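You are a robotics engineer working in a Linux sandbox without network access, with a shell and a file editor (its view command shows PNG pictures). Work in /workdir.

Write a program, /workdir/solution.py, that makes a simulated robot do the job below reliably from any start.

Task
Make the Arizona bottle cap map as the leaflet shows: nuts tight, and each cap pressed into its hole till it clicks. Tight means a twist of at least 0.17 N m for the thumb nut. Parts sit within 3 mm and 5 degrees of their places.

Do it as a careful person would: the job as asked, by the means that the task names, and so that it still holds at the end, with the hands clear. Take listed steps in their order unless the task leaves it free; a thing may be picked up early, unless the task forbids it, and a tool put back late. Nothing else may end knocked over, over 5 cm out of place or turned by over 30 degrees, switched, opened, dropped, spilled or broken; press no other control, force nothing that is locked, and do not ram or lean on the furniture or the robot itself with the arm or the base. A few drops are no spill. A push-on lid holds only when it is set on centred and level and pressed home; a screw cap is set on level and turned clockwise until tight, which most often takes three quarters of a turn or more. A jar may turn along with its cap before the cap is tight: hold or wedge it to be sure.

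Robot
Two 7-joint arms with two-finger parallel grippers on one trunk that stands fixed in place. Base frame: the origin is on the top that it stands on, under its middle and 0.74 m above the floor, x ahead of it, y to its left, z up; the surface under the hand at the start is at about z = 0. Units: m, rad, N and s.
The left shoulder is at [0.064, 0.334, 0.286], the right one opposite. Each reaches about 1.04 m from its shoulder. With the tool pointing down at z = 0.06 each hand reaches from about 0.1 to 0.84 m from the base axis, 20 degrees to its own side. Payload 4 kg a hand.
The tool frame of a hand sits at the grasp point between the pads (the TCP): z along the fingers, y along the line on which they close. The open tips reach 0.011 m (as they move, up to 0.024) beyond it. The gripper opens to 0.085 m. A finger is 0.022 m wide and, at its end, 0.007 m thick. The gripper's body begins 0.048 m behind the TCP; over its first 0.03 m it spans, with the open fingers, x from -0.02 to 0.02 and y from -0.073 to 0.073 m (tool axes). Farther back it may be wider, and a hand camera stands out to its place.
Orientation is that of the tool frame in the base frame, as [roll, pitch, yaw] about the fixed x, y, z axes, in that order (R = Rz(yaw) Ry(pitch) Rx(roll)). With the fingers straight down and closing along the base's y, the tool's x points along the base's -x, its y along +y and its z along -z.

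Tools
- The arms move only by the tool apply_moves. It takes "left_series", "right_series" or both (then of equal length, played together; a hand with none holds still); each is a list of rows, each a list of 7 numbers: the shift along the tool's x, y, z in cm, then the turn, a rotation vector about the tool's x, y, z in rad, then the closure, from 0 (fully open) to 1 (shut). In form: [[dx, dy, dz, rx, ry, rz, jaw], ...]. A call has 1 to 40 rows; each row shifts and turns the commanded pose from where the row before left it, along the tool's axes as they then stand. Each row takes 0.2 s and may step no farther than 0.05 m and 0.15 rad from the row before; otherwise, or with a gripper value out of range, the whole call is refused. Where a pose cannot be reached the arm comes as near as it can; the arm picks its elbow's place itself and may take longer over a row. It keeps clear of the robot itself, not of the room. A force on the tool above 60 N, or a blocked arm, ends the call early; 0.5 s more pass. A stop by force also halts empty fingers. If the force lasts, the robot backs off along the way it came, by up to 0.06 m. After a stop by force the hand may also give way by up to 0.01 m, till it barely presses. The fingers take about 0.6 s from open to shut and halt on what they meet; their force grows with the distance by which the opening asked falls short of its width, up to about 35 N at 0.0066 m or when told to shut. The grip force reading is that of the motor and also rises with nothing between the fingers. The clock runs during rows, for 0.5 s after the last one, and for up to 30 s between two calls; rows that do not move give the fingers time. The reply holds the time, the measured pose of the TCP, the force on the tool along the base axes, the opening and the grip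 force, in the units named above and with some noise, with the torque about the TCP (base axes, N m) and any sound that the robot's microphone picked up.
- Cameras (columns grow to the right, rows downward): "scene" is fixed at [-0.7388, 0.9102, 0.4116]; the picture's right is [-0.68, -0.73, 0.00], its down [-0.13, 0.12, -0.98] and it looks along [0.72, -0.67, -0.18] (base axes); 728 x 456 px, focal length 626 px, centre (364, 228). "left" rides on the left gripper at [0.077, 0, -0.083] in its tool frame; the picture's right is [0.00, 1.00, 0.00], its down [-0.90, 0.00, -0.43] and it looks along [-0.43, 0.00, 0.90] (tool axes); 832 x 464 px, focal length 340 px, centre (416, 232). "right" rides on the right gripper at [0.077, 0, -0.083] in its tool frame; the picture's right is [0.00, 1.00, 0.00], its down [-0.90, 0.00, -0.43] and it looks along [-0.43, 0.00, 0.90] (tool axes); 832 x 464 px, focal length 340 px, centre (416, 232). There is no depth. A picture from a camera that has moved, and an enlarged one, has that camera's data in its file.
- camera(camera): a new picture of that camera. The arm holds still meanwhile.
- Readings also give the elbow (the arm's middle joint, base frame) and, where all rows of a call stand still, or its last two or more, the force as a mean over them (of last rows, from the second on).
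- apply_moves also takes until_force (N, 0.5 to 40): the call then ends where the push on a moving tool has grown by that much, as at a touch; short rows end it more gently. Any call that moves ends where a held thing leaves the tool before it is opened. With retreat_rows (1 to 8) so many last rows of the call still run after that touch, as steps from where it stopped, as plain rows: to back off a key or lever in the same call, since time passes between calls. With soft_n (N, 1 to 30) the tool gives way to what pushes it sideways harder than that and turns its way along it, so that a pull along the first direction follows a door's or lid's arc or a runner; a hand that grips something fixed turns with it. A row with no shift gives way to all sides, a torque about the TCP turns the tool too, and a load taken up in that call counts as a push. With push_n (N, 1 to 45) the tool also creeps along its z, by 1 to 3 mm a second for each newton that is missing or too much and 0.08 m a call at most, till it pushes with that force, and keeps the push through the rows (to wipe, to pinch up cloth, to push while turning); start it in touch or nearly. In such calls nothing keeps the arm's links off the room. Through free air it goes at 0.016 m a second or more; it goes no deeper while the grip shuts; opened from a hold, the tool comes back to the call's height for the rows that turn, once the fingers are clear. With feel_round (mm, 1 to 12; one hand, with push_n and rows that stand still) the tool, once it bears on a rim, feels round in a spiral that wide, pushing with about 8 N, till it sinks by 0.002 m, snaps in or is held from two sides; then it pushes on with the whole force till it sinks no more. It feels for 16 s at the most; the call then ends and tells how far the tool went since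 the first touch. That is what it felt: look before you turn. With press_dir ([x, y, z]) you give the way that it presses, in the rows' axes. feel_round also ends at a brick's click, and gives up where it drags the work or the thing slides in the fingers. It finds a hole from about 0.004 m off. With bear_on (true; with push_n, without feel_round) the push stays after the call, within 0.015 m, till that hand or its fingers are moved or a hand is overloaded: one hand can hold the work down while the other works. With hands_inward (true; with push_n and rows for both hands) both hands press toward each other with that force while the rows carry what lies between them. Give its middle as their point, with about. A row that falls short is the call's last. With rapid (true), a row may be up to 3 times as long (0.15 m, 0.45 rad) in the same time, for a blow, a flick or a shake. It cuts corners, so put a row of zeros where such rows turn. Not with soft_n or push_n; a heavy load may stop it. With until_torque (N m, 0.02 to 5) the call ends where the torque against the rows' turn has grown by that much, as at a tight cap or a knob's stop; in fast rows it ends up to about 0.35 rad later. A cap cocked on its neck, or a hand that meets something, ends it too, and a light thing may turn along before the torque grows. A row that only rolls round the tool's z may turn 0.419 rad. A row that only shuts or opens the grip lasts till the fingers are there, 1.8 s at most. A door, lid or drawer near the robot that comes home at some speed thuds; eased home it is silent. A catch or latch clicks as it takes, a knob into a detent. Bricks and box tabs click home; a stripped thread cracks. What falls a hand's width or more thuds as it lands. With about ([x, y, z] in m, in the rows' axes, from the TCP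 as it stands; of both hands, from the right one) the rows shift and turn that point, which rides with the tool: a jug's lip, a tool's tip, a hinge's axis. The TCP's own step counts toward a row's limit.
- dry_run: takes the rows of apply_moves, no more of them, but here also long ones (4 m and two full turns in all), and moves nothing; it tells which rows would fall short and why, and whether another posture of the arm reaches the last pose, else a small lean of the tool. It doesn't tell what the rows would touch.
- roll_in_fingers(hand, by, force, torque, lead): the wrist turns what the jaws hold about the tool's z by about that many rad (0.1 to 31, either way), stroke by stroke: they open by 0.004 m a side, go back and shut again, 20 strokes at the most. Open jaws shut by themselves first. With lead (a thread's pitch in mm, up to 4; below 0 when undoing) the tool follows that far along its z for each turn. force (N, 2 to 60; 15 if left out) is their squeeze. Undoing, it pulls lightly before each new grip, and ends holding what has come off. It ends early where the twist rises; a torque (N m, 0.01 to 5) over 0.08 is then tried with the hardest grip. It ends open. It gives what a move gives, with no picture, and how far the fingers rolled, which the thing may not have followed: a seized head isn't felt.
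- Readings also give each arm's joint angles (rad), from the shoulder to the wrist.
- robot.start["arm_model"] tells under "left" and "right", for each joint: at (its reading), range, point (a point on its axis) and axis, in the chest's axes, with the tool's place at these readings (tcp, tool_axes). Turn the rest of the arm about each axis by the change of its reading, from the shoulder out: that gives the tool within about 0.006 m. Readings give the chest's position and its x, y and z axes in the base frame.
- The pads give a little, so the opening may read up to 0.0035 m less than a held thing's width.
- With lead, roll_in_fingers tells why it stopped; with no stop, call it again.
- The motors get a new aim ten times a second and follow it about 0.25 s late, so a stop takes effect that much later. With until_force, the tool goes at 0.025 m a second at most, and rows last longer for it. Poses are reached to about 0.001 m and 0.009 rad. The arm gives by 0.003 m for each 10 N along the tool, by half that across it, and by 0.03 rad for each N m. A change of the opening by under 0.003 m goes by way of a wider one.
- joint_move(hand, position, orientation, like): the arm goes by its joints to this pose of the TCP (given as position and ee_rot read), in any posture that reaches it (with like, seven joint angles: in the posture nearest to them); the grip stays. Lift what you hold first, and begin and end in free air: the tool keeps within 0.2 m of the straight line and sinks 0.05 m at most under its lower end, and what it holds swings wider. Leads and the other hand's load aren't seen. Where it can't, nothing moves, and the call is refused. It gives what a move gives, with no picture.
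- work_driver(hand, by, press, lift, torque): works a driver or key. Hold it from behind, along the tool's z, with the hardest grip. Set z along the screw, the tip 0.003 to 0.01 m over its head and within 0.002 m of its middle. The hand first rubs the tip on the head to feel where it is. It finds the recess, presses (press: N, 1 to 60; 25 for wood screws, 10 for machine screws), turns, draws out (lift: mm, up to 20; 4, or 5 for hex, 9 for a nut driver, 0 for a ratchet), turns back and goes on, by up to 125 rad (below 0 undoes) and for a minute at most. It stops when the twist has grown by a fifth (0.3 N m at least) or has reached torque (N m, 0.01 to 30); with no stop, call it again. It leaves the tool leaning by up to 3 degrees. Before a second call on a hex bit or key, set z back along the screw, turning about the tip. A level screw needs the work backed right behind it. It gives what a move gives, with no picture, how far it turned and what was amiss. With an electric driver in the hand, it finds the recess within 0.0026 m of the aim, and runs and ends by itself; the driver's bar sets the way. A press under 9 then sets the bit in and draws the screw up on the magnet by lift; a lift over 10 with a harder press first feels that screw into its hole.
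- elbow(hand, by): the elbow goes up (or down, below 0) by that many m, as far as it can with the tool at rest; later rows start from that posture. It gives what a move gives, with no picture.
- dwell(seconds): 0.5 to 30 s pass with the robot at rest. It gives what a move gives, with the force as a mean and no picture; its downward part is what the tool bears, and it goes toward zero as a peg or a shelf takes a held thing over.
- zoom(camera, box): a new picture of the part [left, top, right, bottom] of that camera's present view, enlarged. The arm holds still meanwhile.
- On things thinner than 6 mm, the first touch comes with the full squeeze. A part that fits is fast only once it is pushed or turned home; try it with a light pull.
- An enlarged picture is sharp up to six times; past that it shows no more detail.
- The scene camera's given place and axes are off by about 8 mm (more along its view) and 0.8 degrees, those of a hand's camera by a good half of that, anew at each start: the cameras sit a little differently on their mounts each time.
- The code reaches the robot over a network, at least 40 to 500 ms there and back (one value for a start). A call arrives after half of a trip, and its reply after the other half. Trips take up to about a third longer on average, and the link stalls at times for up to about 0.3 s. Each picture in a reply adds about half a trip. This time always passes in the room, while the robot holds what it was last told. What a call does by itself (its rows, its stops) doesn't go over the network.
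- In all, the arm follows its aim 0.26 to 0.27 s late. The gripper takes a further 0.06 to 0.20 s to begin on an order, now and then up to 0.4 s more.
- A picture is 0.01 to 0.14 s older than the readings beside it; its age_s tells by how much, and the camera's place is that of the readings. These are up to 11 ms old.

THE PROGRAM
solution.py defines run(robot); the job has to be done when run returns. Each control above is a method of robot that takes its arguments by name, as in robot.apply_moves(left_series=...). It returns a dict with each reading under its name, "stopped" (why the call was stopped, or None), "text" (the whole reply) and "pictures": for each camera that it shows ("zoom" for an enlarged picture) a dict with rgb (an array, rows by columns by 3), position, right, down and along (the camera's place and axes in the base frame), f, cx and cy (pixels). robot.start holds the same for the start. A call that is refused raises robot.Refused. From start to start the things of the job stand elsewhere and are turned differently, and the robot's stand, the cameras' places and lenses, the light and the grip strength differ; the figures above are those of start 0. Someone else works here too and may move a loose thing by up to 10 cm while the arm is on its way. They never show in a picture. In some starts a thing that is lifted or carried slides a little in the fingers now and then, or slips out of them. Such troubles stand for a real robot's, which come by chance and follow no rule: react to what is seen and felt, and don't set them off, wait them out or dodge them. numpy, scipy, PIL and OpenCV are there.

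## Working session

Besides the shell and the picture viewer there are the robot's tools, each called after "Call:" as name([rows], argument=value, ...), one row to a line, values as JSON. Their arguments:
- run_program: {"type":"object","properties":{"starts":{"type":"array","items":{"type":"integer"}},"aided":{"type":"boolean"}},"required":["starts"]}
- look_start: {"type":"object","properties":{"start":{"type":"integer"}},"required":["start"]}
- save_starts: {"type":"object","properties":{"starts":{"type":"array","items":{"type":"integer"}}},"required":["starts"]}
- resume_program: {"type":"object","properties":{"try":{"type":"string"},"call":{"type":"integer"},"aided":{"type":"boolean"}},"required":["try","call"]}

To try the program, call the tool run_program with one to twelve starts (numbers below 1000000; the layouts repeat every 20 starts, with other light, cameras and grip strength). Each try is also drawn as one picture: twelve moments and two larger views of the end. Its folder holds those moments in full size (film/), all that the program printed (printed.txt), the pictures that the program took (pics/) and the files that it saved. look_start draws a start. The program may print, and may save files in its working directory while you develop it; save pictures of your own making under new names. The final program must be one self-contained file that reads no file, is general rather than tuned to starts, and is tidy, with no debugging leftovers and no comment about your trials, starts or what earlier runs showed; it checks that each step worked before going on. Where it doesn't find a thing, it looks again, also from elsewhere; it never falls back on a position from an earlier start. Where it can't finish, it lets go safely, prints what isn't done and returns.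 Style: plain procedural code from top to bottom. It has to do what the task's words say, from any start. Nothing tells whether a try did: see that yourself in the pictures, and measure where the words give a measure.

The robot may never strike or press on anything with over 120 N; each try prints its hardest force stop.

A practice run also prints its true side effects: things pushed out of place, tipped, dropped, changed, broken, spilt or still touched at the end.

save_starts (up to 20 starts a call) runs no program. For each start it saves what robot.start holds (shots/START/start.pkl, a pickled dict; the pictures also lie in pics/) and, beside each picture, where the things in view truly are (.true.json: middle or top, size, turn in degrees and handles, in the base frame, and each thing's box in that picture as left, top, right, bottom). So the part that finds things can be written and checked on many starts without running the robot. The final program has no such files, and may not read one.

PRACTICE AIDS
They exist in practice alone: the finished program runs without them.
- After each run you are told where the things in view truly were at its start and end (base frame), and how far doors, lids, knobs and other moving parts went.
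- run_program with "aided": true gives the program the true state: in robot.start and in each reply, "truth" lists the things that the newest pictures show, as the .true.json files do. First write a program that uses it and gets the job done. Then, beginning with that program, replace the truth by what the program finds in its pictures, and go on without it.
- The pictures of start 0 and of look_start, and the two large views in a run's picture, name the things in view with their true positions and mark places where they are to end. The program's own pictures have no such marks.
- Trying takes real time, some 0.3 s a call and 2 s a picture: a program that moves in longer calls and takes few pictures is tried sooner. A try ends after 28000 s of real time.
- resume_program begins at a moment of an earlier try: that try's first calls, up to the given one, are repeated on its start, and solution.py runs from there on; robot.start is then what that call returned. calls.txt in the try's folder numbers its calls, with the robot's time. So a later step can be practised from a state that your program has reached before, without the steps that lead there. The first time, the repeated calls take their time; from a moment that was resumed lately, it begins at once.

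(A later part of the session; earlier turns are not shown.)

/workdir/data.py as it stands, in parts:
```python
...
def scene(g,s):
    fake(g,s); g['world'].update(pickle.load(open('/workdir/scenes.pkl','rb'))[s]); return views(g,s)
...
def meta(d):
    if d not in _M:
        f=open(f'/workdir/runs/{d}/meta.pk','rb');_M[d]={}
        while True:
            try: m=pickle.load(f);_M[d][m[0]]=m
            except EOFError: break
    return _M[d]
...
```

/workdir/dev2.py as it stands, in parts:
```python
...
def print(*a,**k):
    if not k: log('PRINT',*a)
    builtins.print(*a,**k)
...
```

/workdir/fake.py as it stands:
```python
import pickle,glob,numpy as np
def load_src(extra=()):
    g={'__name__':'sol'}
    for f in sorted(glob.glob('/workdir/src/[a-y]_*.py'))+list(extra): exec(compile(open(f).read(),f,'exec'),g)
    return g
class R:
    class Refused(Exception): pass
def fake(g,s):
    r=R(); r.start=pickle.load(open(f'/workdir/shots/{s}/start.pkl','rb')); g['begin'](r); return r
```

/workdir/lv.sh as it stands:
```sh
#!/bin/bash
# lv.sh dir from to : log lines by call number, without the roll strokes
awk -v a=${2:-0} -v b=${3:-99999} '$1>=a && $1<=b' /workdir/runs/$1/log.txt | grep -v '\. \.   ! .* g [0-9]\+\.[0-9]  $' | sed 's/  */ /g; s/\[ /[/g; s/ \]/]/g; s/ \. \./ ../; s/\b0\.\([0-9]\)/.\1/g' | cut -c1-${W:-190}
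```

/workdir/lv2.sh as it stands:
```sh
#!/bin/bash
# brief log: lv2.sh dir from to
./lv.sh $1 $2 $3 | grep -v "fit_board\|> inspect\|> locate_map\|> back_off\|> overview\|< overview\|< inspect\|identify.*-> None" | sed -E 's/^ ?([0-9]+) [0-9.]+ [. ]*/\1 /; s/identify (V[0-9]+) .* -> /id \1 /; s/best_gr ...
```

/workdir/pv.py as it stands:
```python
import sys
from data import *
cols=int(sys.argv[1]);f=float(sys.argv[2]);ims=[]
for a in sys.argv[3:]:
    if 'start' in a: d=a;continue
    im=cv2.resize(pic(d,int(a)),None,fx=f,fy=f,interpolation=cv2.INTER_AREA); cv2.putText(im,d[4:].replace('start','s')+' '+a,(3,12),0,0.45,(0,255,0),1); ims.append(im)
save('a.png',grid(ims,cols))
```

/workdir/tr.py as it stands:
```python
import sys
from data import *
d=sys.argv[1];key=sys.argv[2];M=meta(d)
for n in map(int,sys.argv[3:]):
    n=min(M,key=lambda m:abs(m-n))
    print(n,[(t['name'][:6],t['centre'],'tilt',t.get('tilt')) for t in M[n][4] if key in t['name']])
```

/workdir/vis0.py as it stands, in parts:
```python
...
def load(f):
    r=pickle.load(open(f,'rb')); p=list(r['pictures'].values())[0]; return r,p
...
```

View /workdir/v/a.png

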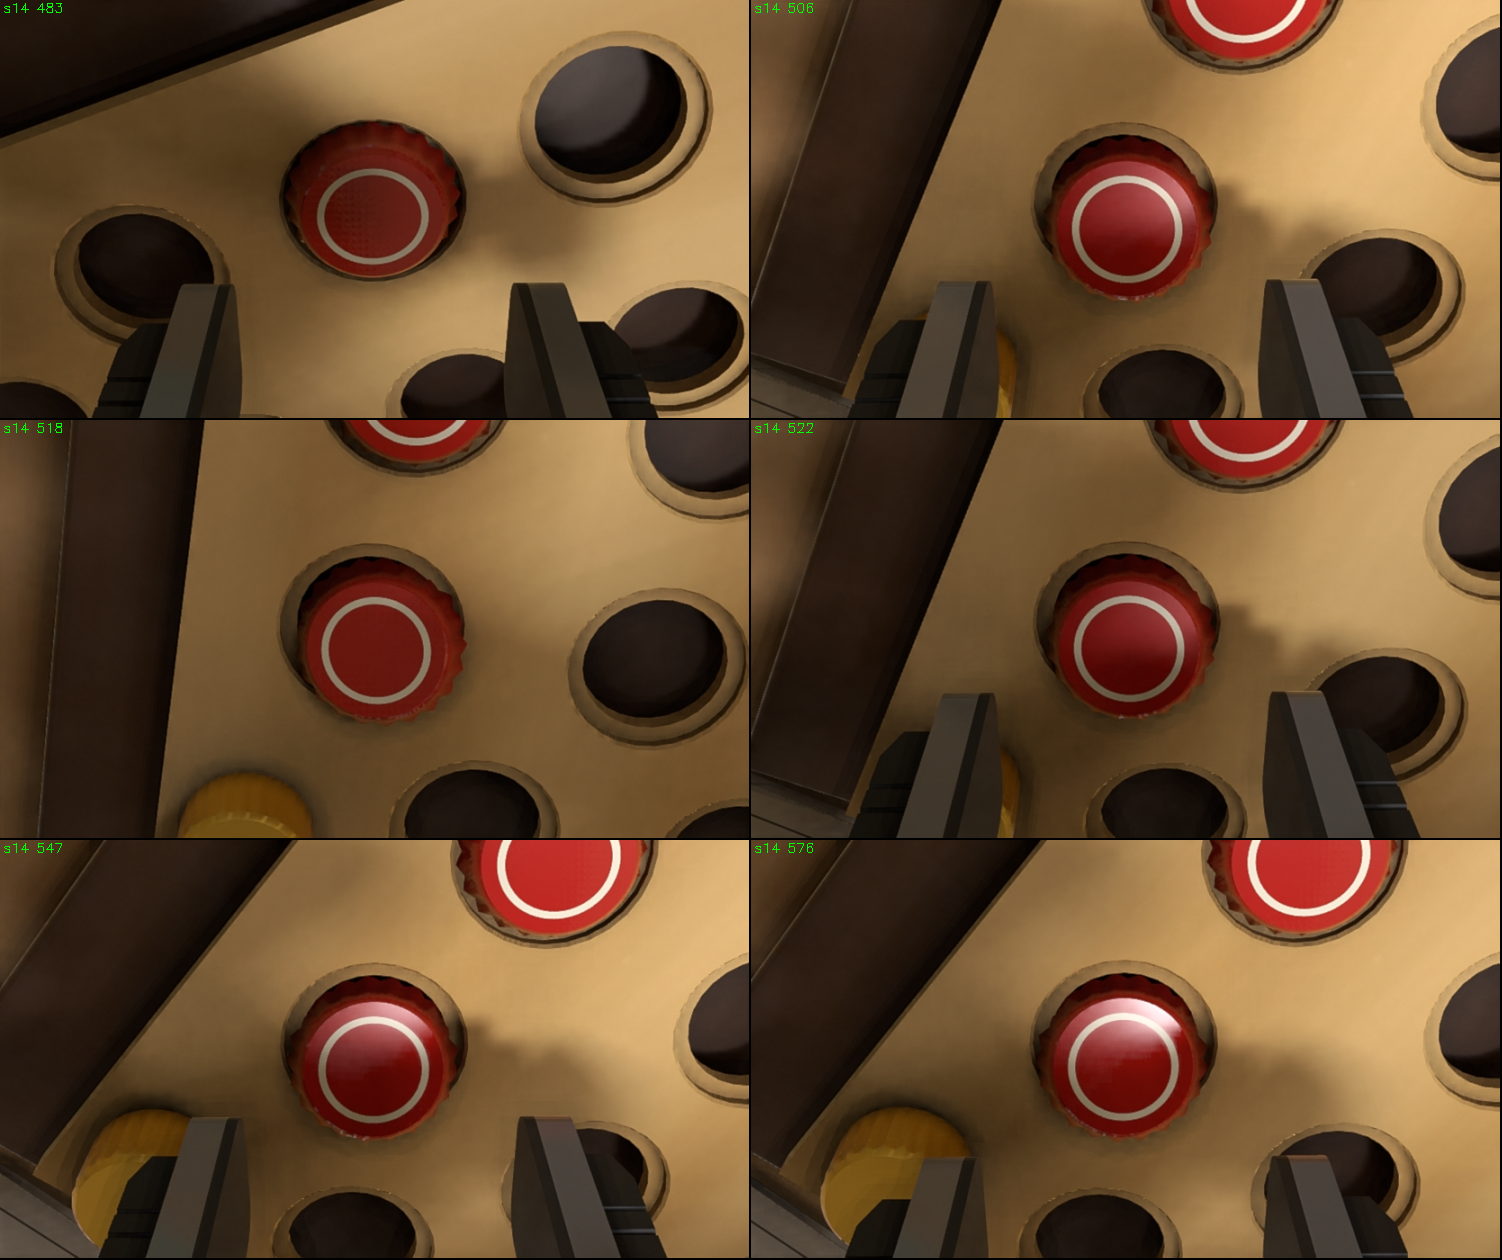

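```bash
cd /workdir && ./lv2.sh 038_start18 555 700 | cut -c1-150; echo; ./lv2.sh 038_start13 832 860 | cut -c1-150; echo;  ./lv2.sh 038_start19 770 800 | cut -c1-150; echo; ./lv2.sh 038_start14 835 862 | cut -c1-150
```

```text
558 seen_on_seat V558 white 6 -> cap([.3366 .1253 .0469][-.21 -.28 .94] .45) 
561 touch right [.3366 .1253 .05] 2 -> .0456 
565 seen_on_seat V565 white 6 -> cap([.3365 .1254 .0468][-.22 -.29 .93] .43) 
569 touch right [.3365 .1254 .05] 2 -> .0460 
573 seen_on_seat V573 white 6 -> cap([.337 .1257 .0468][-.16 -.28 .95] .43) 
576 touch right [.337 .1257 .05] 2 -> .0466 
580 seen_on_seat V580 white 6 -> cap([.3375 .1254 .0469][-.16 -.26 .95] .43) 
585 touch right [.3375 .1254 .05] 2 -> .0458 
588 PRINT white 7: the cap does not lie in its hole
590 > fit_cap white 6
591 seen_on_seat V591 white 6 -> cap([.3372 .1248 .0469][-.24 -.28 .93] .44) 
594 > draw_into_hole right white 6
595 seen_on_seat V595 white 6 -> cap([.3359 .1255 .0468][-.21 -.29 .93] .42) 
598 touch right [.3359 .1255 .05] 2 -> .0456 
602 seen_on_seat V602 white 6 -> cap([.3364 .1251 .0469][-.22 -.29 .93] .42) 
608 touch right [.3364 .1251 .05] 2 -> .0447 
612 seen_on_seat V612 white 6 -> cap([.3363 .1255 .0468][-.21 -.29 .93] .44) 
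615 touch right [.3363 .1255 .05] 2 -> .0456 
619 seen_on_seat V619 white 6 -> cap([.3365 .1253 .0469][-.21 -.29 .93] .44) 
623 touch right [.3365 .1253 .05] 2 -> .0456 
627 seen_on_seat V627 white 6 -> cap([.3363 .1254 .0469][-.21 -.29 .93] .44) 
633 touch right [.3363 .1254 .05] 2 -> .0464 
636 PRINT white 7: the cap does not lie in its hole
638 > fit_cap white 6
639 seen_on_seat V639 white 6 -> cap([.3373 .1251 .0469][-.23 -.28 .93] .43) 
642 > draw_into_hole right white 6
643 seen_on_seat V643 white 6 -> cap([.3372 .1257 .0469][-.17 -.28 .94] .44) 
646 touch right [.3372 .1257 .05] 2 -> .0458 
650 seen_on_seat V650 white 6 -> cap([.3367 .1253 .0469][-.23 -.29 .93] .44) 
660 touch right [.3367 .1253 .05] 2 -> .0460 
664 seen_on_seat V664 white 6 -> cap([.3362 .1256 .0468][-.22 -.29 .93] .42) 
667 touch right [.3362 .1256 .05] 2 -> .0457 
671 seen_on_seat V671 white 6 -> cap([.3367 .1254 .0469][-.21 -.29 .93] .42) 
675 touch right [.3367 .1254 .05] 2 -> .0461 
679 seen_on_seat V679 white 6 -> cap([.3365 .1252 .0468][-.23 -.29 .93] .43) 
683 touch right [.3377 .1208 .0421] 18 -> .0407 
690 touch right [.3377 .1208 .0421] 30 -> .0400 
691 PRINT white 7: the cap does not go home in its hole
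694 > fit_cap white 6
695 seen_on_seat V695 white 6 -> cap([.3376 .1249 .0469][-.26 -.32 .91] .38) 
698 > draw_into_hole right white 6
699 seen_on_seat V699 white 6 -> cap([.3373 .1257 .0469][-.22 -.31 .92] .43) 

836 > draw_into_hole left blue 9
837 seen_on_seat V837 blue 9 -> cap([.3026 .091 .0411] .61) 
841 touch left [.3019 .0899 .0421] 18 -> .0432 
847 touch left [.3019 .0899 .0421] 30 -> .0426 
848 PRINT blue 10: the cap does not go home in its hole
850 > fit_cap blue 9
851 seen_on_seat V851 blue 9 -> cap([.302 .0896 .039] .61) 
854 > draw_into_hole left blue 9
855 seen_on_seat V855 blue 9 -> cap([.302 .0895 .039] .65) 

771 > lower_to_hole [.3681 .1704 .039]
781 refit_held -> None held(red [.0001 .0002 .0173] ax [-.023 -.001 -1.])
781 poise [.3681 .1704 .039] .0180 .3000 -> [[.3679 .1704 .0563],z[0. 0. -1.]] 
784 > draw_into_hole left red 2
785 seen_on_seat V785 red 2 -> None 
785 PRINT red 3: the cap does not lie in its hole
788 > fit_cap red 2
789 seen_on_seat V789 red 2 -> cap([.3683 .1696 .039] .50) 
792 > draw_into_hole left red 2
793 seen_on_seat V793 red 2 -> cap([.3676 .1691 .039] .55) 
798 ! l z .0657 F [.5, .7, 1.6] w .0001 g 14.0 stopped in row 18 (left hand): the force on the tool changed by as much as was aske
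798 touch left [.3677 .1701 .0421] 18 -> .0416 
799 > fit_cap blue 12
799 grip plan(left .09 lean 0 side 30 [.3645 -.0806 .0384]) 

836 > lower_to_hole [.3663 .1021 .039]
839 refit_held -> None held(red [-.0011 -.0007 .0174] ax [-.023 .01 -1.])
839 poise [.3663 .1021 .039] .0180 .3000 -> [[.3675 .1028 .0564],z[0. 0. -1.]] 
845 > draw_into_hole right red 5
846 seen_on_seat V846 red 5 -> None 
846 PRINT red 6: the cap does not lie in its hole
849 > fit_cap red 5
850 seen_on_seat V850 red 5 -> None 
851 id V851 red([.3513 .0727 .0411] .49) 
851 grip plan(right 1.90 lean -23 side 105 [.3513 .073 .065] SKIRT) 
854 id V854 red([.3513 .073 .0411] .37) 
860 ! r z .0677 F [-.4, 1.4, 4.6] w .0242 g 5.1 
```

```bash
cd /workdir && python3 pv.py 3 0.6 038_start18 $(python3 -c "
from data import *
M=meta('038_start18');print(*[n for n in sorted(M) if 540<n<560][-3:])") 038_start13 837 851 038_start19 785 789 038_start14 846 850 && python3 - <<'E'
from data import *
for d,a,b,xy in (('038_start18',535,720,(.3377,.1208)),('038_start13',830,860,(.302,.09)),('038_start19',775,800,(.368,.17)),('038_start14',835,855,(.366,.102))):
  M=meta(d);last=None
  for n in sorted(M):
    if a<=n<=b:
        L=[(t['name'][:9],t['centre'],t.get('tilt')) for t in (M[n][4] or []) if 'cap' in t['name'] and np.hypot(t['centre'][0]-xy[0],t['centre'][1]-xy[1])<.04]
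        if L and L!=last: print(d,n,L); last=L
E
./lv2.sh 038_start18 535 558 | cut -c1-150; sed -n '/^54[0-9] /p;/^55[0-8] /p' runs/038_start18/moves.txt | cut -c1-120;  sed -n '/^83[6-9] /p;/^84[0-5] /p' runs/038_start14/moves.txt | cut -c1-120
```

```text
038_start18 539 [('white bot', [0.337, 0.121, 0.076], 1)]
038_start18 542 [('white bot', [0.337, 0.12, 0.057], 1)]
038_start18 551 [('white bot', [0.34, 0.124, 0.04], 12)]
038_start18 558 [('white bot', [0.34, 0.123, 0.039], 16)]
038_start18 565 [('white bot', [0.34, 0.123, 0.039], 17)]
038_start18 573 [('white bot', [0.34, 0.123, 0.039], 18)]
038_start18 580 [('white bot', [0.34, 0.123, 0.039], 17)]
038_start18 679 [('white bot', [0.34, 0.123, 0.039], 18)]
038_start18 694 [('white bot', [0.34, 0.123, 0.039], 21)]
038_start18 706 [('white bot', [0.341, 0.123, 0.039], 17)]
038_start18 716 [('white bot', [0.341, 0.123, 0.039], 15)]
038_start19 781 [('red bottl', [0.368, 0.171, 0.058], 0)]
038_start19 785 [('red bottl', [0.368, 0.17, 0.04], 0)]
038_start14 836 [('red bottl', [0.367, 0.102, 0.077], 1)]
038_start14 839 [('red bottl', [0.366, 0.101, 0.057], 1)]
038_start14 846 [('red bottl', [0.352, 0.073, 0.041], 0)]
535 ! r z .0381 F [.1, .5, -.8] w .031 g 12.9 
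537 pick True 
537 plan_put [.3374 .1206 .039] -> plan(right .03 lean 0 side 135 [.3375 .1205 .0636]) 
539 > lower_to_hole [.3376 .1208 .039]
542 refit_held -> None held(white [-.0007 -.0004 .0175] ax [-.014 .016 -1.])
542 poise [.3376 .1208 .039] .0180 .3000 -> [[.3374 .1215 .0565],z[-0. 0. -1.]] 
550 > draw_into_hole right white 6
551 seen_on_seat V551 white 6 -> cap([.3363 .126 .0468][-.1 -.28 .95] .45) 
554 touch right [.3363 .126 .05] 2 -> .0462 
558 seen_on_seat V558 white 6 -> cap([.3366 .1253 .0469][-.21 -.28 .94] .45) 
540 1103.5 a r 1 p [0.3377, 0.1203, 0.0748] F [-0.9, -0.8, -0.4] M [-0.04, 0.04, 0.02] w 0.0310 g 12.7 j [0.99, 0.76, -0
541 1104.6 a r 1 p [0.3373, 0.1203, 0.0732] F [-1.0, -0.7, 0.1] M [0.0, 0.0, -0.04] w 0.0310 g 12.8 j [0.99, 0.76, -0.04
543 1107.3 a r 6 p [0.3381, 0.1222, 0.0626] F [-0.2, -0.9, 0.1] M [-0.01, 0.0, -0.02] w 0.0310 g 13.1 j [0.99, 0.79, -0.
544 1108.3 a r 1 p [0.3367, 0.1214, 0.0628] F [0.4, -0.3, -0.2] M [0.0, 0.0, 0.0] w 0.0310 g 12.8 j [1.0, 0.79, -0.04, 1
545 1109.8 a r 1 p [0.3377, 0.1216, 0.0616] F [0.2, -0.1, -0.1] M [0.04, 0.01, -0.02] w 0.0310 g 12.7 j [0.99, 0.79, -0.
546 1110.8 a r 1 p [0.3376, 0.1219, 0.0633] F [0.2, -0.3, 0.0] M [-0.02, -0.01, 0.01] w 0.0310 g 12.6 j [0.99, 0.78, -0.
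547 1111.9 a r 1 p [0.3372, 0.1209, 0.0618] F [-0.5, 0.7, -0.4] M [0.01, 0.01, 0.02] w 0.0310 g 12.3 j [0.99, 0.78, -0.0
548 1113.0 a r 1 p [0.3373, 0.1211, 0.062] F [-0.2, 0.4, 0.1] M [0.01, 0.01, -0.02] w 0.0310 g 12.5 j [0.99, 0.78, -0.04
549 1114.3 a r 1 p [0.337, 0.1219, 0.0626] F [0.0, 0.6, 0.0] M [-0.01, -0.02, -0.03] w 0.0379 g 0.1 j [1.0, 0.79, -0.04,
550 1115.5 a r 2 p [0.3376, 0.1211, 0.0979] F [0.5, 0.2, -0.3] M [0.0, -0.01, -0.01] w 0.0379 g 0.0 j [0.99, 0.74, -0.05
552 1117.7 a r 1 p [0.3375, 0.1212, 0.0972] F [0.3, 0.0, -1.4] M [-0.01, 0.0, -0.01] w 0.0000 g 25.0 j [0.99, 0.74, -0.0
553 1118.7 a r 1 p [0.336, 0.1263, 0.0824] F [0.1, 1.0, -0.2] M [0.01, 0.01, 0.04] w 0.0000 g 25.2 j [1.0, 0.76, -0.05, 
554 1122.2 a r 13 p [0.3364, 0.1265, 0.0703] F [0.3, 0.0, -0.4] M [0.0, 0.0, -0.02] w 0.0000 g 24.7 j [1.0, 0.78, -0.05,
555 1123.9 a r 4 p [0.3375, 0.1217, 0.0668] F [-1.5, 1.4, 2.3] M [0.05, -0.01, 0.01] w 0.0000 g 24.8 j [0.99, 0.78, -0.0
556 1125.3 a r 3 p [0.3373, 0.1207, 0.1062] F [0.1, -0.7, -0.3] M [0.01, -0.01, -0.02] w 0.0000 g 25.1 j [0.98, 0.72, -0
557 1126.8 a r 1 p [0.3369, 0.121, 0.1062] F [-0.2, -0.5, 0.8] M [-0.02, 0.03, -0.02] w 0.0379 g 0.0 j [0.98, 0.72, -0.0
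837 1339.9 a r 1 p [0.3672, 0.103, 0.0739] F [-0.4, -1.0, -0.2] M [0.04, -0.01, 0.03] w 0.0319 g 19.0 j [0.94, 0.77, -0.
838 1340.7 a r 1 p [0.3666, 0.102, 0.0735] F [0.4, 0.2, -0.4] M [-0.01, 0.01, 0.01] w 0.0319 g 18.5 j [0.94, 0.77, -0.01
840 1342.6 a r 6 p [0.3683, 0.1029, 0.0622] F [0.7, 0.0, 0.9] M [0.01, -0.05, -0.05] w 0.0319 g 18.7 j [0.94, 0.79, -0.0
841 1343.3 a r 1 p [0.3665, 0.1034, 0.0623] F [-0.1, 0.1, -0.3] M [-0.01, -0.02, -0.02] w 0.0319 g 18.5 j [0.95, 0.78, -
842 1344.2 a r 1 p [0.3673, 0.1024, 0.0632] F [-0.2, -0.5, -0.1] M [-0.04, 0.02, 0.02] w 0.0319 g 18.6 j [0.94, 0.78, -0
843 1345.0 a r 1 p [0.3671, 0.1024, 0.0622] F [-1.1, 0.7, 0.3] M [-0.05, -0.03, -0.01] w 0.0319 g 19.5 j [0.94, 0.78, -0
844 1346.2 a r 1 p [0.3669, 0.1032, 0.0626] F [-0.5, 0.3, -0.7] M [-0.01, 0.0, 0.0] w 0.0382 g 0.2 j [0.95, 0.79, -0.0, 
845 1347.3 a r 2 p [0.3677, 0.1028, 0.0976] F [0.3, 0.3, -1.0] M [0.01, 0.03, -0.02] w 0.0382 g 0.0 j [0.94, 0.74, -0.01
```

View /workdir/v/a.png

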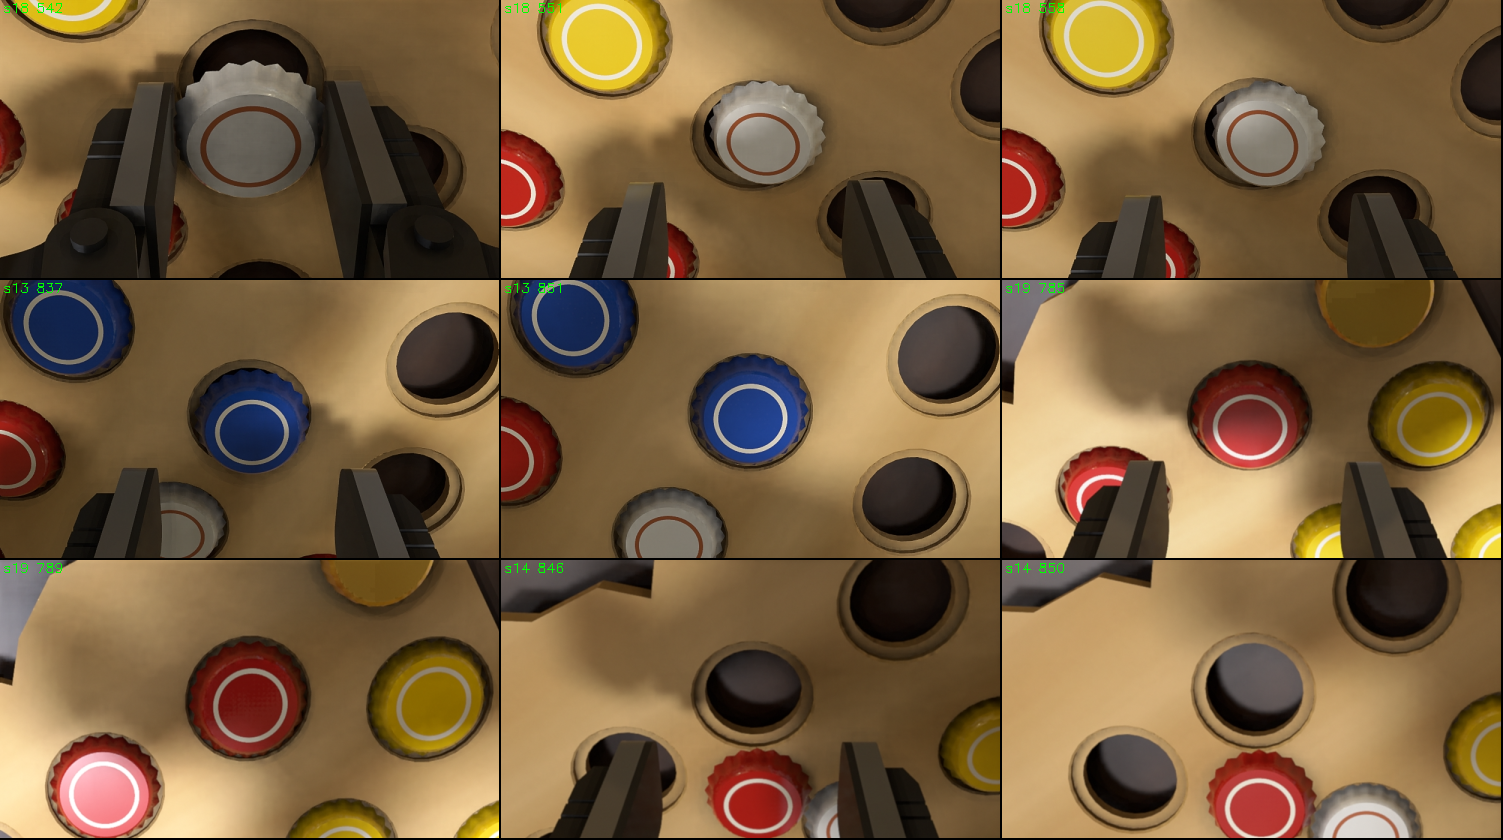

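```bash
cd /workdir && cat runs/038_start16/moves.txt | cut -c1-220; python3 - <<'E'
import pickle,numpy as np
S=pickle.load(open('scenes.pkl','rb'))
for s in range(20):
    st=pickle.load(open(f'shots/{s}/start.pkl','rb'))
    print(s,'side %.3f back %.3f'%(S[s]['side wall'],S[s]['back wall']),np.round(S[s]['leaflet'][0],2),'R',st['right_position'],st['right_elbow'],np.round(st['right_joint angles'],2),'L',st['left_position'], np.round(st['arm_model']['right']['point'][0],3))
E
```

```text
1 1.6 a r 5 p [0.4201, -0.3579, 0.3502] F [-0.7, 1.1, 0.0] M [0.01, -0.05, 0.02] w 0.0852 g 0.0 j [0.74, 0.15, 0.97, 1.62, -0.12, 1.44, -2.9]  
2 3.1 a l 4 p [0.4197, 0.0932, 0.3513] F [-0.3, 0.5, 0.1] M [-0.01, 0.01, 0.02] w 0.0852 g 0.1 j [0.27, 0.32, -0.45, 1.37, 0.14, 1.48, 2.44]  
3 4.6 j r 2 p [0.3969, -0.3278, 0.3895] F [0.0, -0.6, 0.2] M [0.01, 0.01, -0.01] w 0.0852 g 0.1 j [0.7, 0.0, 0.8, 1.6, -0.1, 1.51, -2.91]  
4 6.3 j r 2 p [0.3565, -0.339, 0.454] F [-1.4, 0.7, 0.0] M [0.01, -0.02, -0.01] w 0.0852 g 0.0 j [0.43, -0.18, 0.5, 1.55, -0.06, 1.6, -2.9] stopped (right hand): the arm was blocked (upper arm on something outside); the 
5 7.2 a r 1 p [0.3569, -0.3397, 0.4541] F [0.0, 0.1, 0.8] M [0.02, 0.0, 0.02] w 0.0852 g 0.1 j [0.43, -0.18, 0.5, 1.55, -0.06, 1.6, -2.9]  
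6 8.0 a l 1 p [0.4193, 0.093, 0.351] F [0.5, -0.2, 0.4] M [0.04, -0.03, -0.03] w 0.0852 g 0.1 j [0.27, 0.32, -0.45, 1.37, 0.14, 1.48, 2.44]  
7 9.1 j r 2 p [0.3559, -0.3401, 0.4545] F [0.2, 0.0, 0.4] M [0.0, 0.03, 0.04] w 0.0852 g 0.1 j [0.43, -0.18, 0.49, 1.55, -0.06, 1.6, -2.9] stopped (right hand): the arm was blocked (upper arm on something outside); the c
8 9.9 a r 1 p [0.356, -0.3407, 0.4541] F [0.6, -0.2, 0.1] M [-0.05, 0.0, 0.0] w 0.0852 g 0.1 j [0.42, -0.18, 0.49, 1.55, -0.06, 1.6, -2.9]  
9 10.8 a l 1 p [0.4194, 0.093, 0.3511] F [-0.1, 0.5, -0.7] M [0.01, 0.02, -0.04] w 0.0852 g 0.0 j [0.27, 0.32, -0.45, 1.37, 0.14, 1.48, 2.44]  
10 11.9 j r 2 p [0.3538, -0.341, 0.4567] F [-0.1, -0.3, 1.1] M [0.0, 0.04, 0.0] w 0.0852 g 0.0 j [0.42, -0.18, 0.49, 1.54, -0.06, 1.61, -2.9] stopped (right hand): the arm was blocked (upper arm on something outside); th
11 13.1 j l 2 p [0.4012, 0.1298, 0.3745] F [-1.0, 0.1, 0.0] M [-0.02, -0.01, 0.02] w 0.0852 g 0.0 j [0.22, 0.22, -0.43, 1.42, 0.13, 1.52, 2.43]  
12 15.9 j l 2 p [0.2003, 0.3653, 0.5677] F [0.0, 0.3, -0.1] M [-0.07, -0.02, -0.01] w 0.0852 g 0.0 j [-0.21, -0.6, 0.0, 1.45, 0.02, 1.8, 2.4]  
13 17.1 j r 2 p [0.3514, -0.3412, 0.4584] F [0.9, 0.8, -0.1] M [-0.03, -0.01, 0.0] w 0.0852 g 0.2 j [0.42, -0.18, 0.48, 1.53, -0.05, 1.62, -2.9] stopped (right hand): the arm was blocked (upper arm on something outside);
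14 18.2 j r 2 p [0.3498, -0.3421, 0.4598] F [0.0, -0.3, 0.1] M [0.04, -0.04, 0.01] w 0.0852 g 0.1 j [0.42, -0.18, 0.48, 1.53, -0.04, 1.63, -2.9] stopped (right hand): the arm was blocked (upper arm on something outside);
15 19.3 j r 2 p [0.348, -0.3424, 0.4611] F [-0.5, 0.0, -0.6] M [0.01, -0.03, 0.06] w 0.0852 g 0.3 j [0.42, -0.18, 0.47, 1.52, -0.04, 1.64, -2.91] stopped (right hand): the arm was blocked (upper arm on something outside)
0 side -0.585 back 0.644 [ 0.43  0.05 -0.02] R [0.4666, -0.5039, 0.3098] [0.2153, -0.3215, 0.678] [ 0.1   0.37  0.74  1.47 -0.25  1.4  -2.49] L [0.3752, -0.027, 0.2527] [ 0.06  -0.33  -0.128]
1 side -0.525 back 0.689 [0.48 0.1  0.02] R [0.421, -0.3437, 0.2867] [0.2422, -0.0846, 0.5769] [-2.24 -0.79 -1.3   1.73 -0.76  1.65 -2.16] L [0.3758, 0.023, 0.2675] [ 0.06  -0.33  -0.128]
2 side -0.573 back 0.734 [0.53 0.05 0.  ] R [0.4908, -0.5109, 0.3235] [0.2446, -0.3188, 0.6614] [ 0.11  0.44  0.82  1.35 -0.32  1.48 -2.46] L [0.5414, -0.0474, 0.3378] [ 0.06  -0.33  -0.128]
3 side -0.534 back 0.743 [0.54 0.12 0.  ] R [0.5302, -0.3699, 0.2441] [0.2633, -0.2263, 0.6377] [ 0.51  0.56  0.98  1.53 -0.48  1.31 -2.62] L [0.5421, 0.0376, 0.3375] [ 0.06  -0.33  -0.128]
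4 side -0.531 back 0.689 [0.48 0.1  0.02] R [0.4395, -0.3843, 0.3164] [0.1616, -0.2452, 0.6868] [ 0.76  0.31  1.21  1.65 -0.29  1.39 -2.66] L [0.5424, 0.0342, 0.3183] [ 0.06  -0.33  -0.128]
5 side -0.531 back 0.695 [0.49 0.07 0.02] R [0.3782, -0.2613, 0.3343] [0.1078, -0.4133, 0.6982] [-0.94  0.24 -1.39  1.7   0.24  1.4   2.65] L [0.4498, 0.0957, 0.3115] [ 0.06  -0.33  -0.128]
6 side -0.618 back 0.731 [0.53 0.   0.02] R [0.3468, -0.518, 0.3531] [0.089, -0.3438, 0.7048] [-0.27  0.07  0.34  1.64 -0.02  1.44 -2.53] L [0.3718, -0.0574, 0.2553] [ 0.06  -0.33  -0.128]
7 side -0.573 back 0.686 [0.48 0.05 0.  ] R [0.3663, -0.4977, 0.3359] [0.102, -0.3396, 0.7037] [-0.03  0.09  0.53  1.68 -0.05  1.38 -2.57] L [0.5387, -0.0712, 0.3207] [ 0.06  -0.33  -0.128]
8 side -0.537 back 0.692 [0.48 0.1  0.  ] R [0.4811, -0.4019, 0.3482] [0.2037, -0.2521, 0.6742] [ 0.54  0.39  1.08  1.43 -0.34  1.53 -2.63] L [0.4575, 0.0461, 0.2639] [ 0.06  -0.33  -0.128]
9 side -0.585 back 0.641 [0.44 0.04 0.  ] R [0.38, -0.4989, 0.2613] [0.1416, -0.3362, 0.6964] [ 0.01  0.19  0.6   1.83 -0.12  1.16 -2.51] L [0.5431, -0.0155, 0.2982] [ 0.06  -0.33  -0.128]
10 side -0.525 back 0.689 [0.47 0.1  0.  ] R [0.3918, -0.2409, 0.3337] [0.1331, -0.4183, 0.6886] [-0.77  0.29 -1.32  1.66  0.29  1.41  2.56] L [0.4458, 0.1128, 0.3234] [ 0.06  -0.33  -0.128]
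11 side -0.525 back 0.734 [0.53 0.1  0.  ] R [0.4599, -0.4259, 0.2787] [0.202, -0.2691, 0.6772] [ 0.46  0.37  0.98  1.65 -0.32  1.29 -2.57] L [0.3665, 0.0858, 0.34] [ 0.06  -0.33  -0.128]
12 side -0.627 back 0.692 [0.48 0.02 0.02] R [0.4379, -0.4754, 0.28] [0.1876, -0.3137, 0.6884] [ 0.2   0.3   0.75  1.66 -0.21  1.26 -2.54] L [0.5425, -0.0306, 0.3033] [ 0.06  -0.33  -0.128]
13 side -0.528 back 0.689 [0.48 0.1  0.  ] R [0.4873, -0.431, 0.322] [0.2383, -0.2431, 0.6575] [ 0.5   0.47  1.17  1.46 -0.43  1.49 -2.48] L [0.4451, 0.1147, 0.2983] [ 0.06  -0.33  -0.128]
14 side -0.582 back 0.743 [0.53 0.05 0.  ] R [0.5108, -0.3709, 0.2962] [0.2372, -0.22, 0.6519] [ 0.6   0.51  1.11  1.48 -0.46  1.44 -2.62] L [0.3754, 0.025, 0.2661] [ 0.06  -0.33  -0.128]
15 side -0.621 back 0.734 [ 0.53 -0.    0.  ] R [0.448, -0.4849, 0.3323] [0.1949, -0.3035, 0.6843] [ 0.26  0.32  0.91  1.5  -0.26  1.44 -2.49] L [0.5434, -0.0044, 0.3266] [ 0.06  -0.33  -0.128]
16 side -0.477 back 0.731 [0.53 0.15 0.  ] R [0.5144, -0.3588, 0.2687] [0.2343, -0.2397, 0.6578] [ 0.52  0.47  0.9   1.53 -0.38  1.32 -2.72] L [0.4507, 0.0917, 0.2512] [ 0.06  -0.33  -0.128]
17 side -0.573 back 0.731 [0.53 0.05 0.  ] R [0.4932, -0.4344, 0.2501] [0.2405, -0.2776, 0.6624] [ 0.32  0.45  0.83  1.6  -0.35  1.24 -2.56] L [0.5431, -0.0186, 0.3086] [ 0.06  -0.33  -0.128]
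18 side -0.531 back 0.743 [0.53 0.09 0.02] R [0.3994, -0.2279, 0.2994] [0.1642, -0.4235, 0.6832] [-0.66  0.35 -1.26  1.72  0.34  1.33  2.47] L [0.5366, 0.0859, 0.2638] [ 0.06  -0.33  -0.128]
19 side -0.534 back 0.695 [0.48 0.1  0.  ] R [0.4579, -0.4284, 0.274] [0.2062, -0.2608, 0.6723] [ 0.48  0.38  1.02  1.67 -0.34  1.28 -2.53] L [0.3693, 0.0709, 0.3421] [ 0.06  -0.33  -0.128]
```

```bash
cd /workdir && ./lv2.sh 038_start7 85 262 | cut -c1-150
```

```text
87 find_stud right 1 -> None [.318 .055 -1.5019]
87 > lower_on_stud [.4244 -.0207 .026] .2000 .0030
89 refit_held -> None held(spacer [-.0011 -.0007 .0235] ax [-.01 -.007 -1.])
89 poise [.4244 -.0207 .026] .0350 .2000 -> [[.4256 -.0201 .0495],z[0. 0. -1.]] 
124 PRINT spacer 2: the spacer does not go onto its stud
125 > set_down [.4244 -.0207 .026]
126 refit_held -> None held(spacer [-.0008 -.0003 .023] ax [-.004 -.007 -1.])
126 plan_set_down [.4244 -.0207 .026] -> plan(right 2.45 lean -0 side 60 [.3657 .0207 .049]) 
140 > fit_spacer spacer 1
140 grip plan(right .22 lean 0 side 45 [.365 .02 .0468]) 
143 id V143 spacer([.3661 .021 .026] .52) 
148 ! r z .046 F [.1, .4, -.9] w .0175 g 31.8 
150 pick True 
150 plan_put [.424 -.0206 .026] -> plan(right .23 lean 0 side 30 [.424 -.0206 .0464]) 
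152 find_stud right 1 -> None [.3177 .0554 -1.5025]
152 > lower_on_stud [.4241 -.0203 .026] .2000 .0030
156 refit_held -> None held(spacer [-0. -.0005 .02] ax [.001 -0. -1.])
156 poise [.4241 -.0203 .026] .0350 .2000 -> [[.4244 -.0207 .046],z[0. 0. -1.]] 
162 seen_on_seat V162 spacer 1 -> spacer([.4242 -.0212 .026] .47) 
162 > fit_spacer spacer 2
162 grip plan(right 1.30 lean 0 side 45 [.3012 -.5034 .0268]) 
165 id V165 spacer([.3009 -.503 .006] .58) 
179 ! r z .0269 F [.1, -.2, .6] w .0176 g 31.8 
181 pick True 
181 plan_put [.2234 .027 .026] -> plan(right .31 lean 0 side 150 [.2238 .0268 .0469]) 
183 find_stud right 2 -> None [.318 .0548 -1.5025]
183 > lower_on_stud [.2237 .0264 .026] .2000 .0030
193 refit_held -> None held(spacer [.0007 .0001 .021] ax [-.009 .001 -1.])
193 poise [.2237 .0264 .026] .0350 .2000 -> [[.2243 .026 .047],z[-0. 0. -1.]] 
199 seen_on_seat V199 spacer 2 -> spacer([.2241 .0273 .026] .44) 
199 > fit_spacer spacer 0
199 grip plan(right .80 lean -30 side -30 [.1873 -.4052 .029]) 
202 id V202 spacer([.1814 -.4014 .006] .67) 
212 pick False 
212 grip plan(right .81 lean -30 side -30 [.187 -.4047 .029]) 
224 id V224 spacer([.2226 -.1118 .019][0. -1. -.04] .33) 
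235 id V235 spacer([.1097 -.4194 .006] .46) 
235 grip plan(right 1.32 lean 50 side 165 [.12 -.4221 .0265]) 
238 id V238 spacer([.1093 -.4196 .006] .43) 
242 ! r z .0264 F [.1, .8, .9] w .0176 g 31.2 
244 pick True 
244 plan_put [.4149 .1177 .026] -> plan(right .19 lean 50 side -45 [.4076 .125 .0464]) 
247 PRINT spacer 1: a stud is not where it was
247 > set_down [.4149 .1177 .026]
248 refit_held -> None held(spacer [-.0095 -.0004 .0205] ax [.773 -.004 -.635])
248 plan_set_down [.4149 .1177 .026] -> plan(right 2.53 lean 46 side -60 [.3457 .0867 .0479]) 
```

```bash
cd /workdir && sed -n '/^8[4-9] /p;/^9[0-9] /p;/^10[0-6] /p' runs/038_start7/moves.txt | cut -c1-100; python3 tr.py 038_start7 spacer 87 89 126 202 224 235; python3 pv.py 3 0.6 038_start7 87 89 126 156 247 224
```

```text
84 187.6 a r 3 p [0.5647, -0.3862, 0.0872] F [-0.3, 0.7, 0.7] M [0.01, 0.0, 0.03] w 0.0178 g 31.6 j 
85 189.7 j r 2 p [0.5083, -0.1962, 0.1724] F [0.2, -0.4, -0.2] M [-0.05, -0.01, -0.01] w 0.0178 g 31
86 191.8 j r 2 p [0.4246, -0.0204, 0.107] F [-0.5, -0.2, 0.8] M [-0.05, 0.01, 0.02] w 0.0178 g 31.9 
88 192.9 a r 1 p [0.4245, -0.0207, 0.0817] F [0.4, -0.1, -0.8] M [0.03, -0.01, -0.02] w 0.0178 g 32.
90 194.1 a r 1 p [0.4262, -0.0203, 0.0786] F [-0.6, -0.7, 0.3] M [0.02, 0.02, 0.04] w 0.0178 g 31.6 
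91 195.0 a r 1 p [0.4253, -0.02, 0.0794] F [0.6, -0.7, -0.4] M [0.0, 0.0, 0.03] w 0.0178 g 31.5 j [0
92 195.9 a r 1 p [0.4262, -0.019, 0.0785] F [-0.1, -0.5, -0.3] M [0.0, -0.01, 0.03] w 0.0178 g 32.1 
93 196.8 a r 1 p [0.4259, -0.0206, 0.0787] F [0.3, 0.9, -0.3] M [0.01, 0.07, -0.01] w 0.0178 g 31.2 
94 197.6 a r 1 p [0.4258, -0.0205, 0.0786] F [-0.3, -1.0, -0.6] M [-0.01, -0.03, 0.0] w 0.0178 g 32.
95 200.3 a r 33 p [0.4257, -0.0199, 0.0738] F [-0.4, -0.3, 1.2] M [0.01, 0.01, -0.01] w 0.0178 g 31.
96 201.1 a r 1 p [0.425, -0.0202, 0.0792] F [0.1, 0.0, 0.3] M [0.02, -0.02, -0.03] w 0.0178 g 32.1 j
97 202.0 a r 1 p [0.4258, -0.0194, 0.079] F [-0.3, 0.1, -0.7] M [0.0, 0.02, -0.01] w 0.0178 g 31.8 j
98 202.9 a r 1 p [0.4247, -0.0203, 0.0795] F [0.5, 0.5, 0.7] M [0.0, 0.0, 0.01] w 0.0178 g 31.5 j [0
99 203.8 a r 1 p [0.4258, -0.0207, 0.0789] F [0.1, 0.2, 0.0] M [-0.02, 0.01, 0.01] w 0.0178 g 31.7 j
100 204.7 a r 1 p [0.4249, -0.02, 0.0784] F [-0.9, -0.4, -0.8] M [-0.02, -0.01, 0.03] w 0.0178 g 31.
101 205.6 a r 1 p [0.4246, -0.0216, 0.0783] F [-0.3, 0.3, -0.5] M [0.0, -0.02, 0.0] w 0.0178 g 31.7 
102 206.4 a r 1 p [0.4261, -0.0203, 0.079] F [-1.5, -0.1, -1.8] M [0.02, 0.01, 0.0] w 0.0178 g 31.5 
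103 207.3 a r 1 p [0.4262, -0.0205, 0.0788] F [0.0, 0.8, -0.2] M [0.0, 0.02, 0.01] w 0.0178 g 31.4 j
104 208.2 a r 1 p [0.4253, -0.0199, 0.0784] F [-0.9, -0.6, 0.4] M [0.03, 0.0, 0.03] w 0.0178 g 31.9 
105 210.7 a r 32 p [0.4249, -0.0189, 0.0738] F [0.4, -0.4, 0.0] M [0.0, 0.0, 0.02] w 0.0178 g 31.2 j
106 211.6 a r 1 p [0.4248, -0.0189, 0.079] F [0.1, 0.6, 0.5] M [0.03, 0.01, -0.02] w 0.0178 g 31.5 j
87 [('spacer', [0.425, -0.02, 0.086], 'tilt', 0), ('spacer', [0.182, -0.402, 0.006], 'tilt', 0)]
89 [('spacer', [0.424, -0.02, 0.061], 'tilt', 0), ('spacer', [0.182, -0.402, 0.006], 'tilt', 0)]
126 [('spacer', [0.426, -0.021, 0.11], 'tilt', 1), ('spacer', [0.182, -0.402, 0.006], 'tilt', 0)]
202 [('spacer', [0.424, -0.022, 0.026], 'tilt', 0), ('spacer', [0.182, -0.402, 0.006], 'tilt', 0)]
224 [('spacer', [0.424, -0.022, 0.026], 'tilt', 0), ('spacer', [0.224, 0.027, 0.026], 'tilt', 0), ('spacer', [0.11, -0.42, 0.006], 'tilt', 0)]
235 [('spacer', [0.424, -0.022, 0.026], 'tilt', 0), ('spacer', [0.224, 0.027, 0.026], 'tilt', 0), ('spacer', [0.11, -0.42, 0.006], 'tilt', 0)]
```

View /workdir/v/a.png

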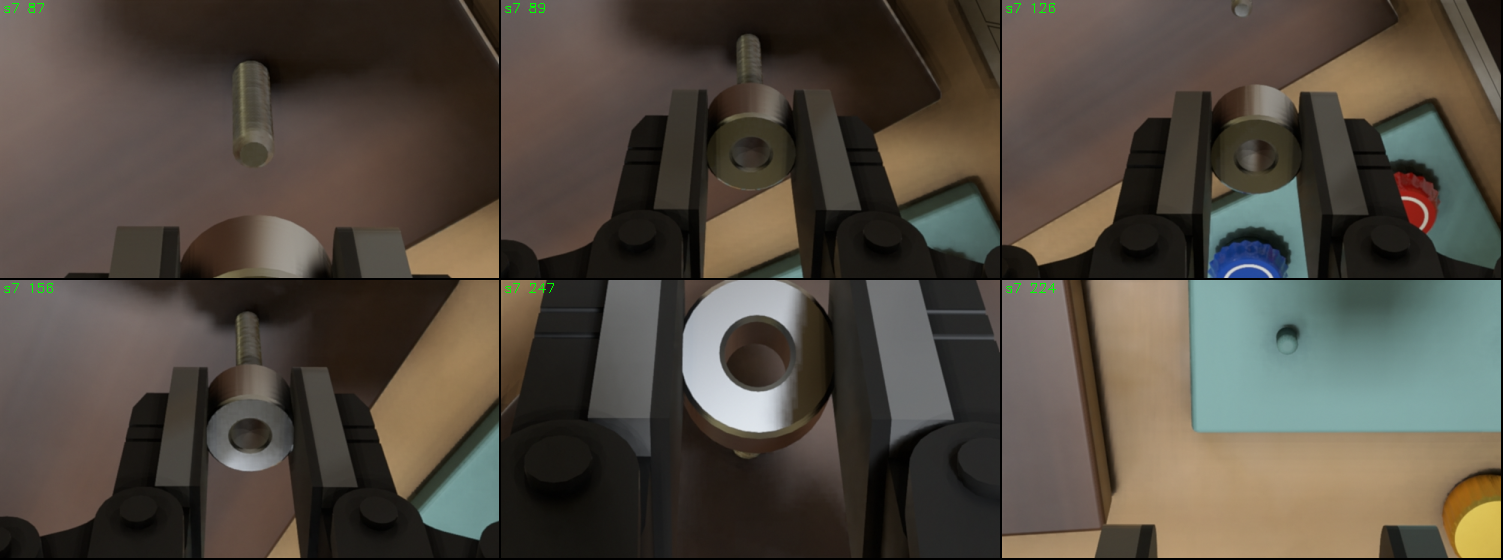

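```bash
cd /workdir && cat fake.py | head -40; cat t26.py | head -50; python3 - <<'E'
from data import *
g=load_src(); scene(g,16); W=g['world']
j=np.array([0.43,-0.18,0.5,1.55,-0.06,1.6,-2.9])
c,r,_,_=g['arm_balls']('right',j); print(c[0][:6],r[:6]); print(g['from_room'](c[0])-r, W['side wall'],W['back wall'])
E
python3 -c "
from PIL import Image
Image.open('/workdir/runs/038_start16/film.png').size"; ls runs/038_start16/film
```

```text
import pickle,glob,numpy as np
def load_src(extra=()):
    g={'__name__':'sol'}
    for f in sorted(glob.glob('/workdir/src/[a-y]_*.py'))+list(extra): exec(compile(open(f).read(),f,'exec'),g)
    return g
class R:
    class Refused(Exception): pass
def fake(g,s):
    r=R(); r.start=pickle.load(open(f'/workdir/shots/{s}/start.pkl','rb')); g['begin'](r); return r
from data import *
g=load_src();W=g['world'];UP=g['UP']
def layout(s):
    fake(g,s);S=pickle.load(open('/workdir/scenes.pkl','rb'))[s]
    for k in ('leaflet','side wall','back wall'): W[k]=S[k]
    T=truth(s);pl=[t for t in T if 'plaque' in t['name']][0];cu=[t for t in T if 'cutout' in t['name']][0]
    W['blocks']['tray']=S['blocks']['tray'];c=np.array([*cu['centre'][:2],np.radians(cu['yaw'])])
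    W['blocks']['rest']=(c,g['CUTOUT_HALF'],.038);g['set_cutout'](np.append(c[:2],.044),g['about_z'](c[2]))
    p=np.array([*pl['centre'][:2],np.radians(pl['yaw'])]);g['set_map'](np.append(g['placed'](p,g['MAP_ON_PLAQUE']),p[2]))
if __name__=='__main__':
  for s in range(20):
    layout(s);W['fitted']=[('spacer',k) for k in range(3)];g['set_map'](W['map'])
    try: p=g['plan_cutout']();r='%s %.2f put %.2f'%(p['hand'],p['cost'],p['put']['cost'])
    except g['Trouble'] as t: r='NONE'
    print(s,W['map'].round(2),g['flat_pose'](*W['cutout']).round(2),'leaflet',W['leaflet'][0].round(2),r)
[[ 0.0493 -0.3411  0.3689]
 [ 0.0362 -0.3473  0.4518]
 [ 0.0231 -0.3534  0.5347]
 [ 0.01   -0.3596  0.6176]
 [-0.0031 -0.3658  0.7005]
 [ 0.0741 -0.3702  0.7146]] [0.062 0.056 0.056 0.062 0.072 0.06 ]
[0.0739 0.0415 0.0276 0.0476 0.0392 0.0468 0.0524 0.0479 0.0355 0.0496] -0.47699999999999976 0.7310000000000001
00_0s.png
01_0s.png
02_6s.png
03_6s.png
04_6s.png
05_12s.png
06_12s.png
07_17s.png
08_17s.png
09_17s.png
10_19s.png
11_19s.png
```

```bash
cd /workdir && python3 - <<'E'
import cv2,numpy as np
a=cv2.imread('runs/038_start16/film/11_19s.png'); print(a.shape)
b=cv2.imread('shots/16/pics/000_scene.png') 
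import glob; print(glob.glob('shots/16/pics/*'))
a=cv2.resize(a,None,fx=1400/a.shape[1],fy=1400/a.shape[1],interpolation=cv2.INTER_CUBIC)
cv2.imwrite('v/a.png',a)
E
```

```text
(400, 640, 3)
['shots/16/pics/000_scene.png', 'shots/16/pics/000_left.json', 'shots/16/pics/000_left.png', 'shots/16/pics/000_scene.json', 'shots/16/pics/000_scene.true.json', 'shots/16/pics/000_right.true.json', 'shots/16/pics/000_right.png', 'shots/16/pics/000_left.true.json', 'shots/16/pics/000_right.json']
```

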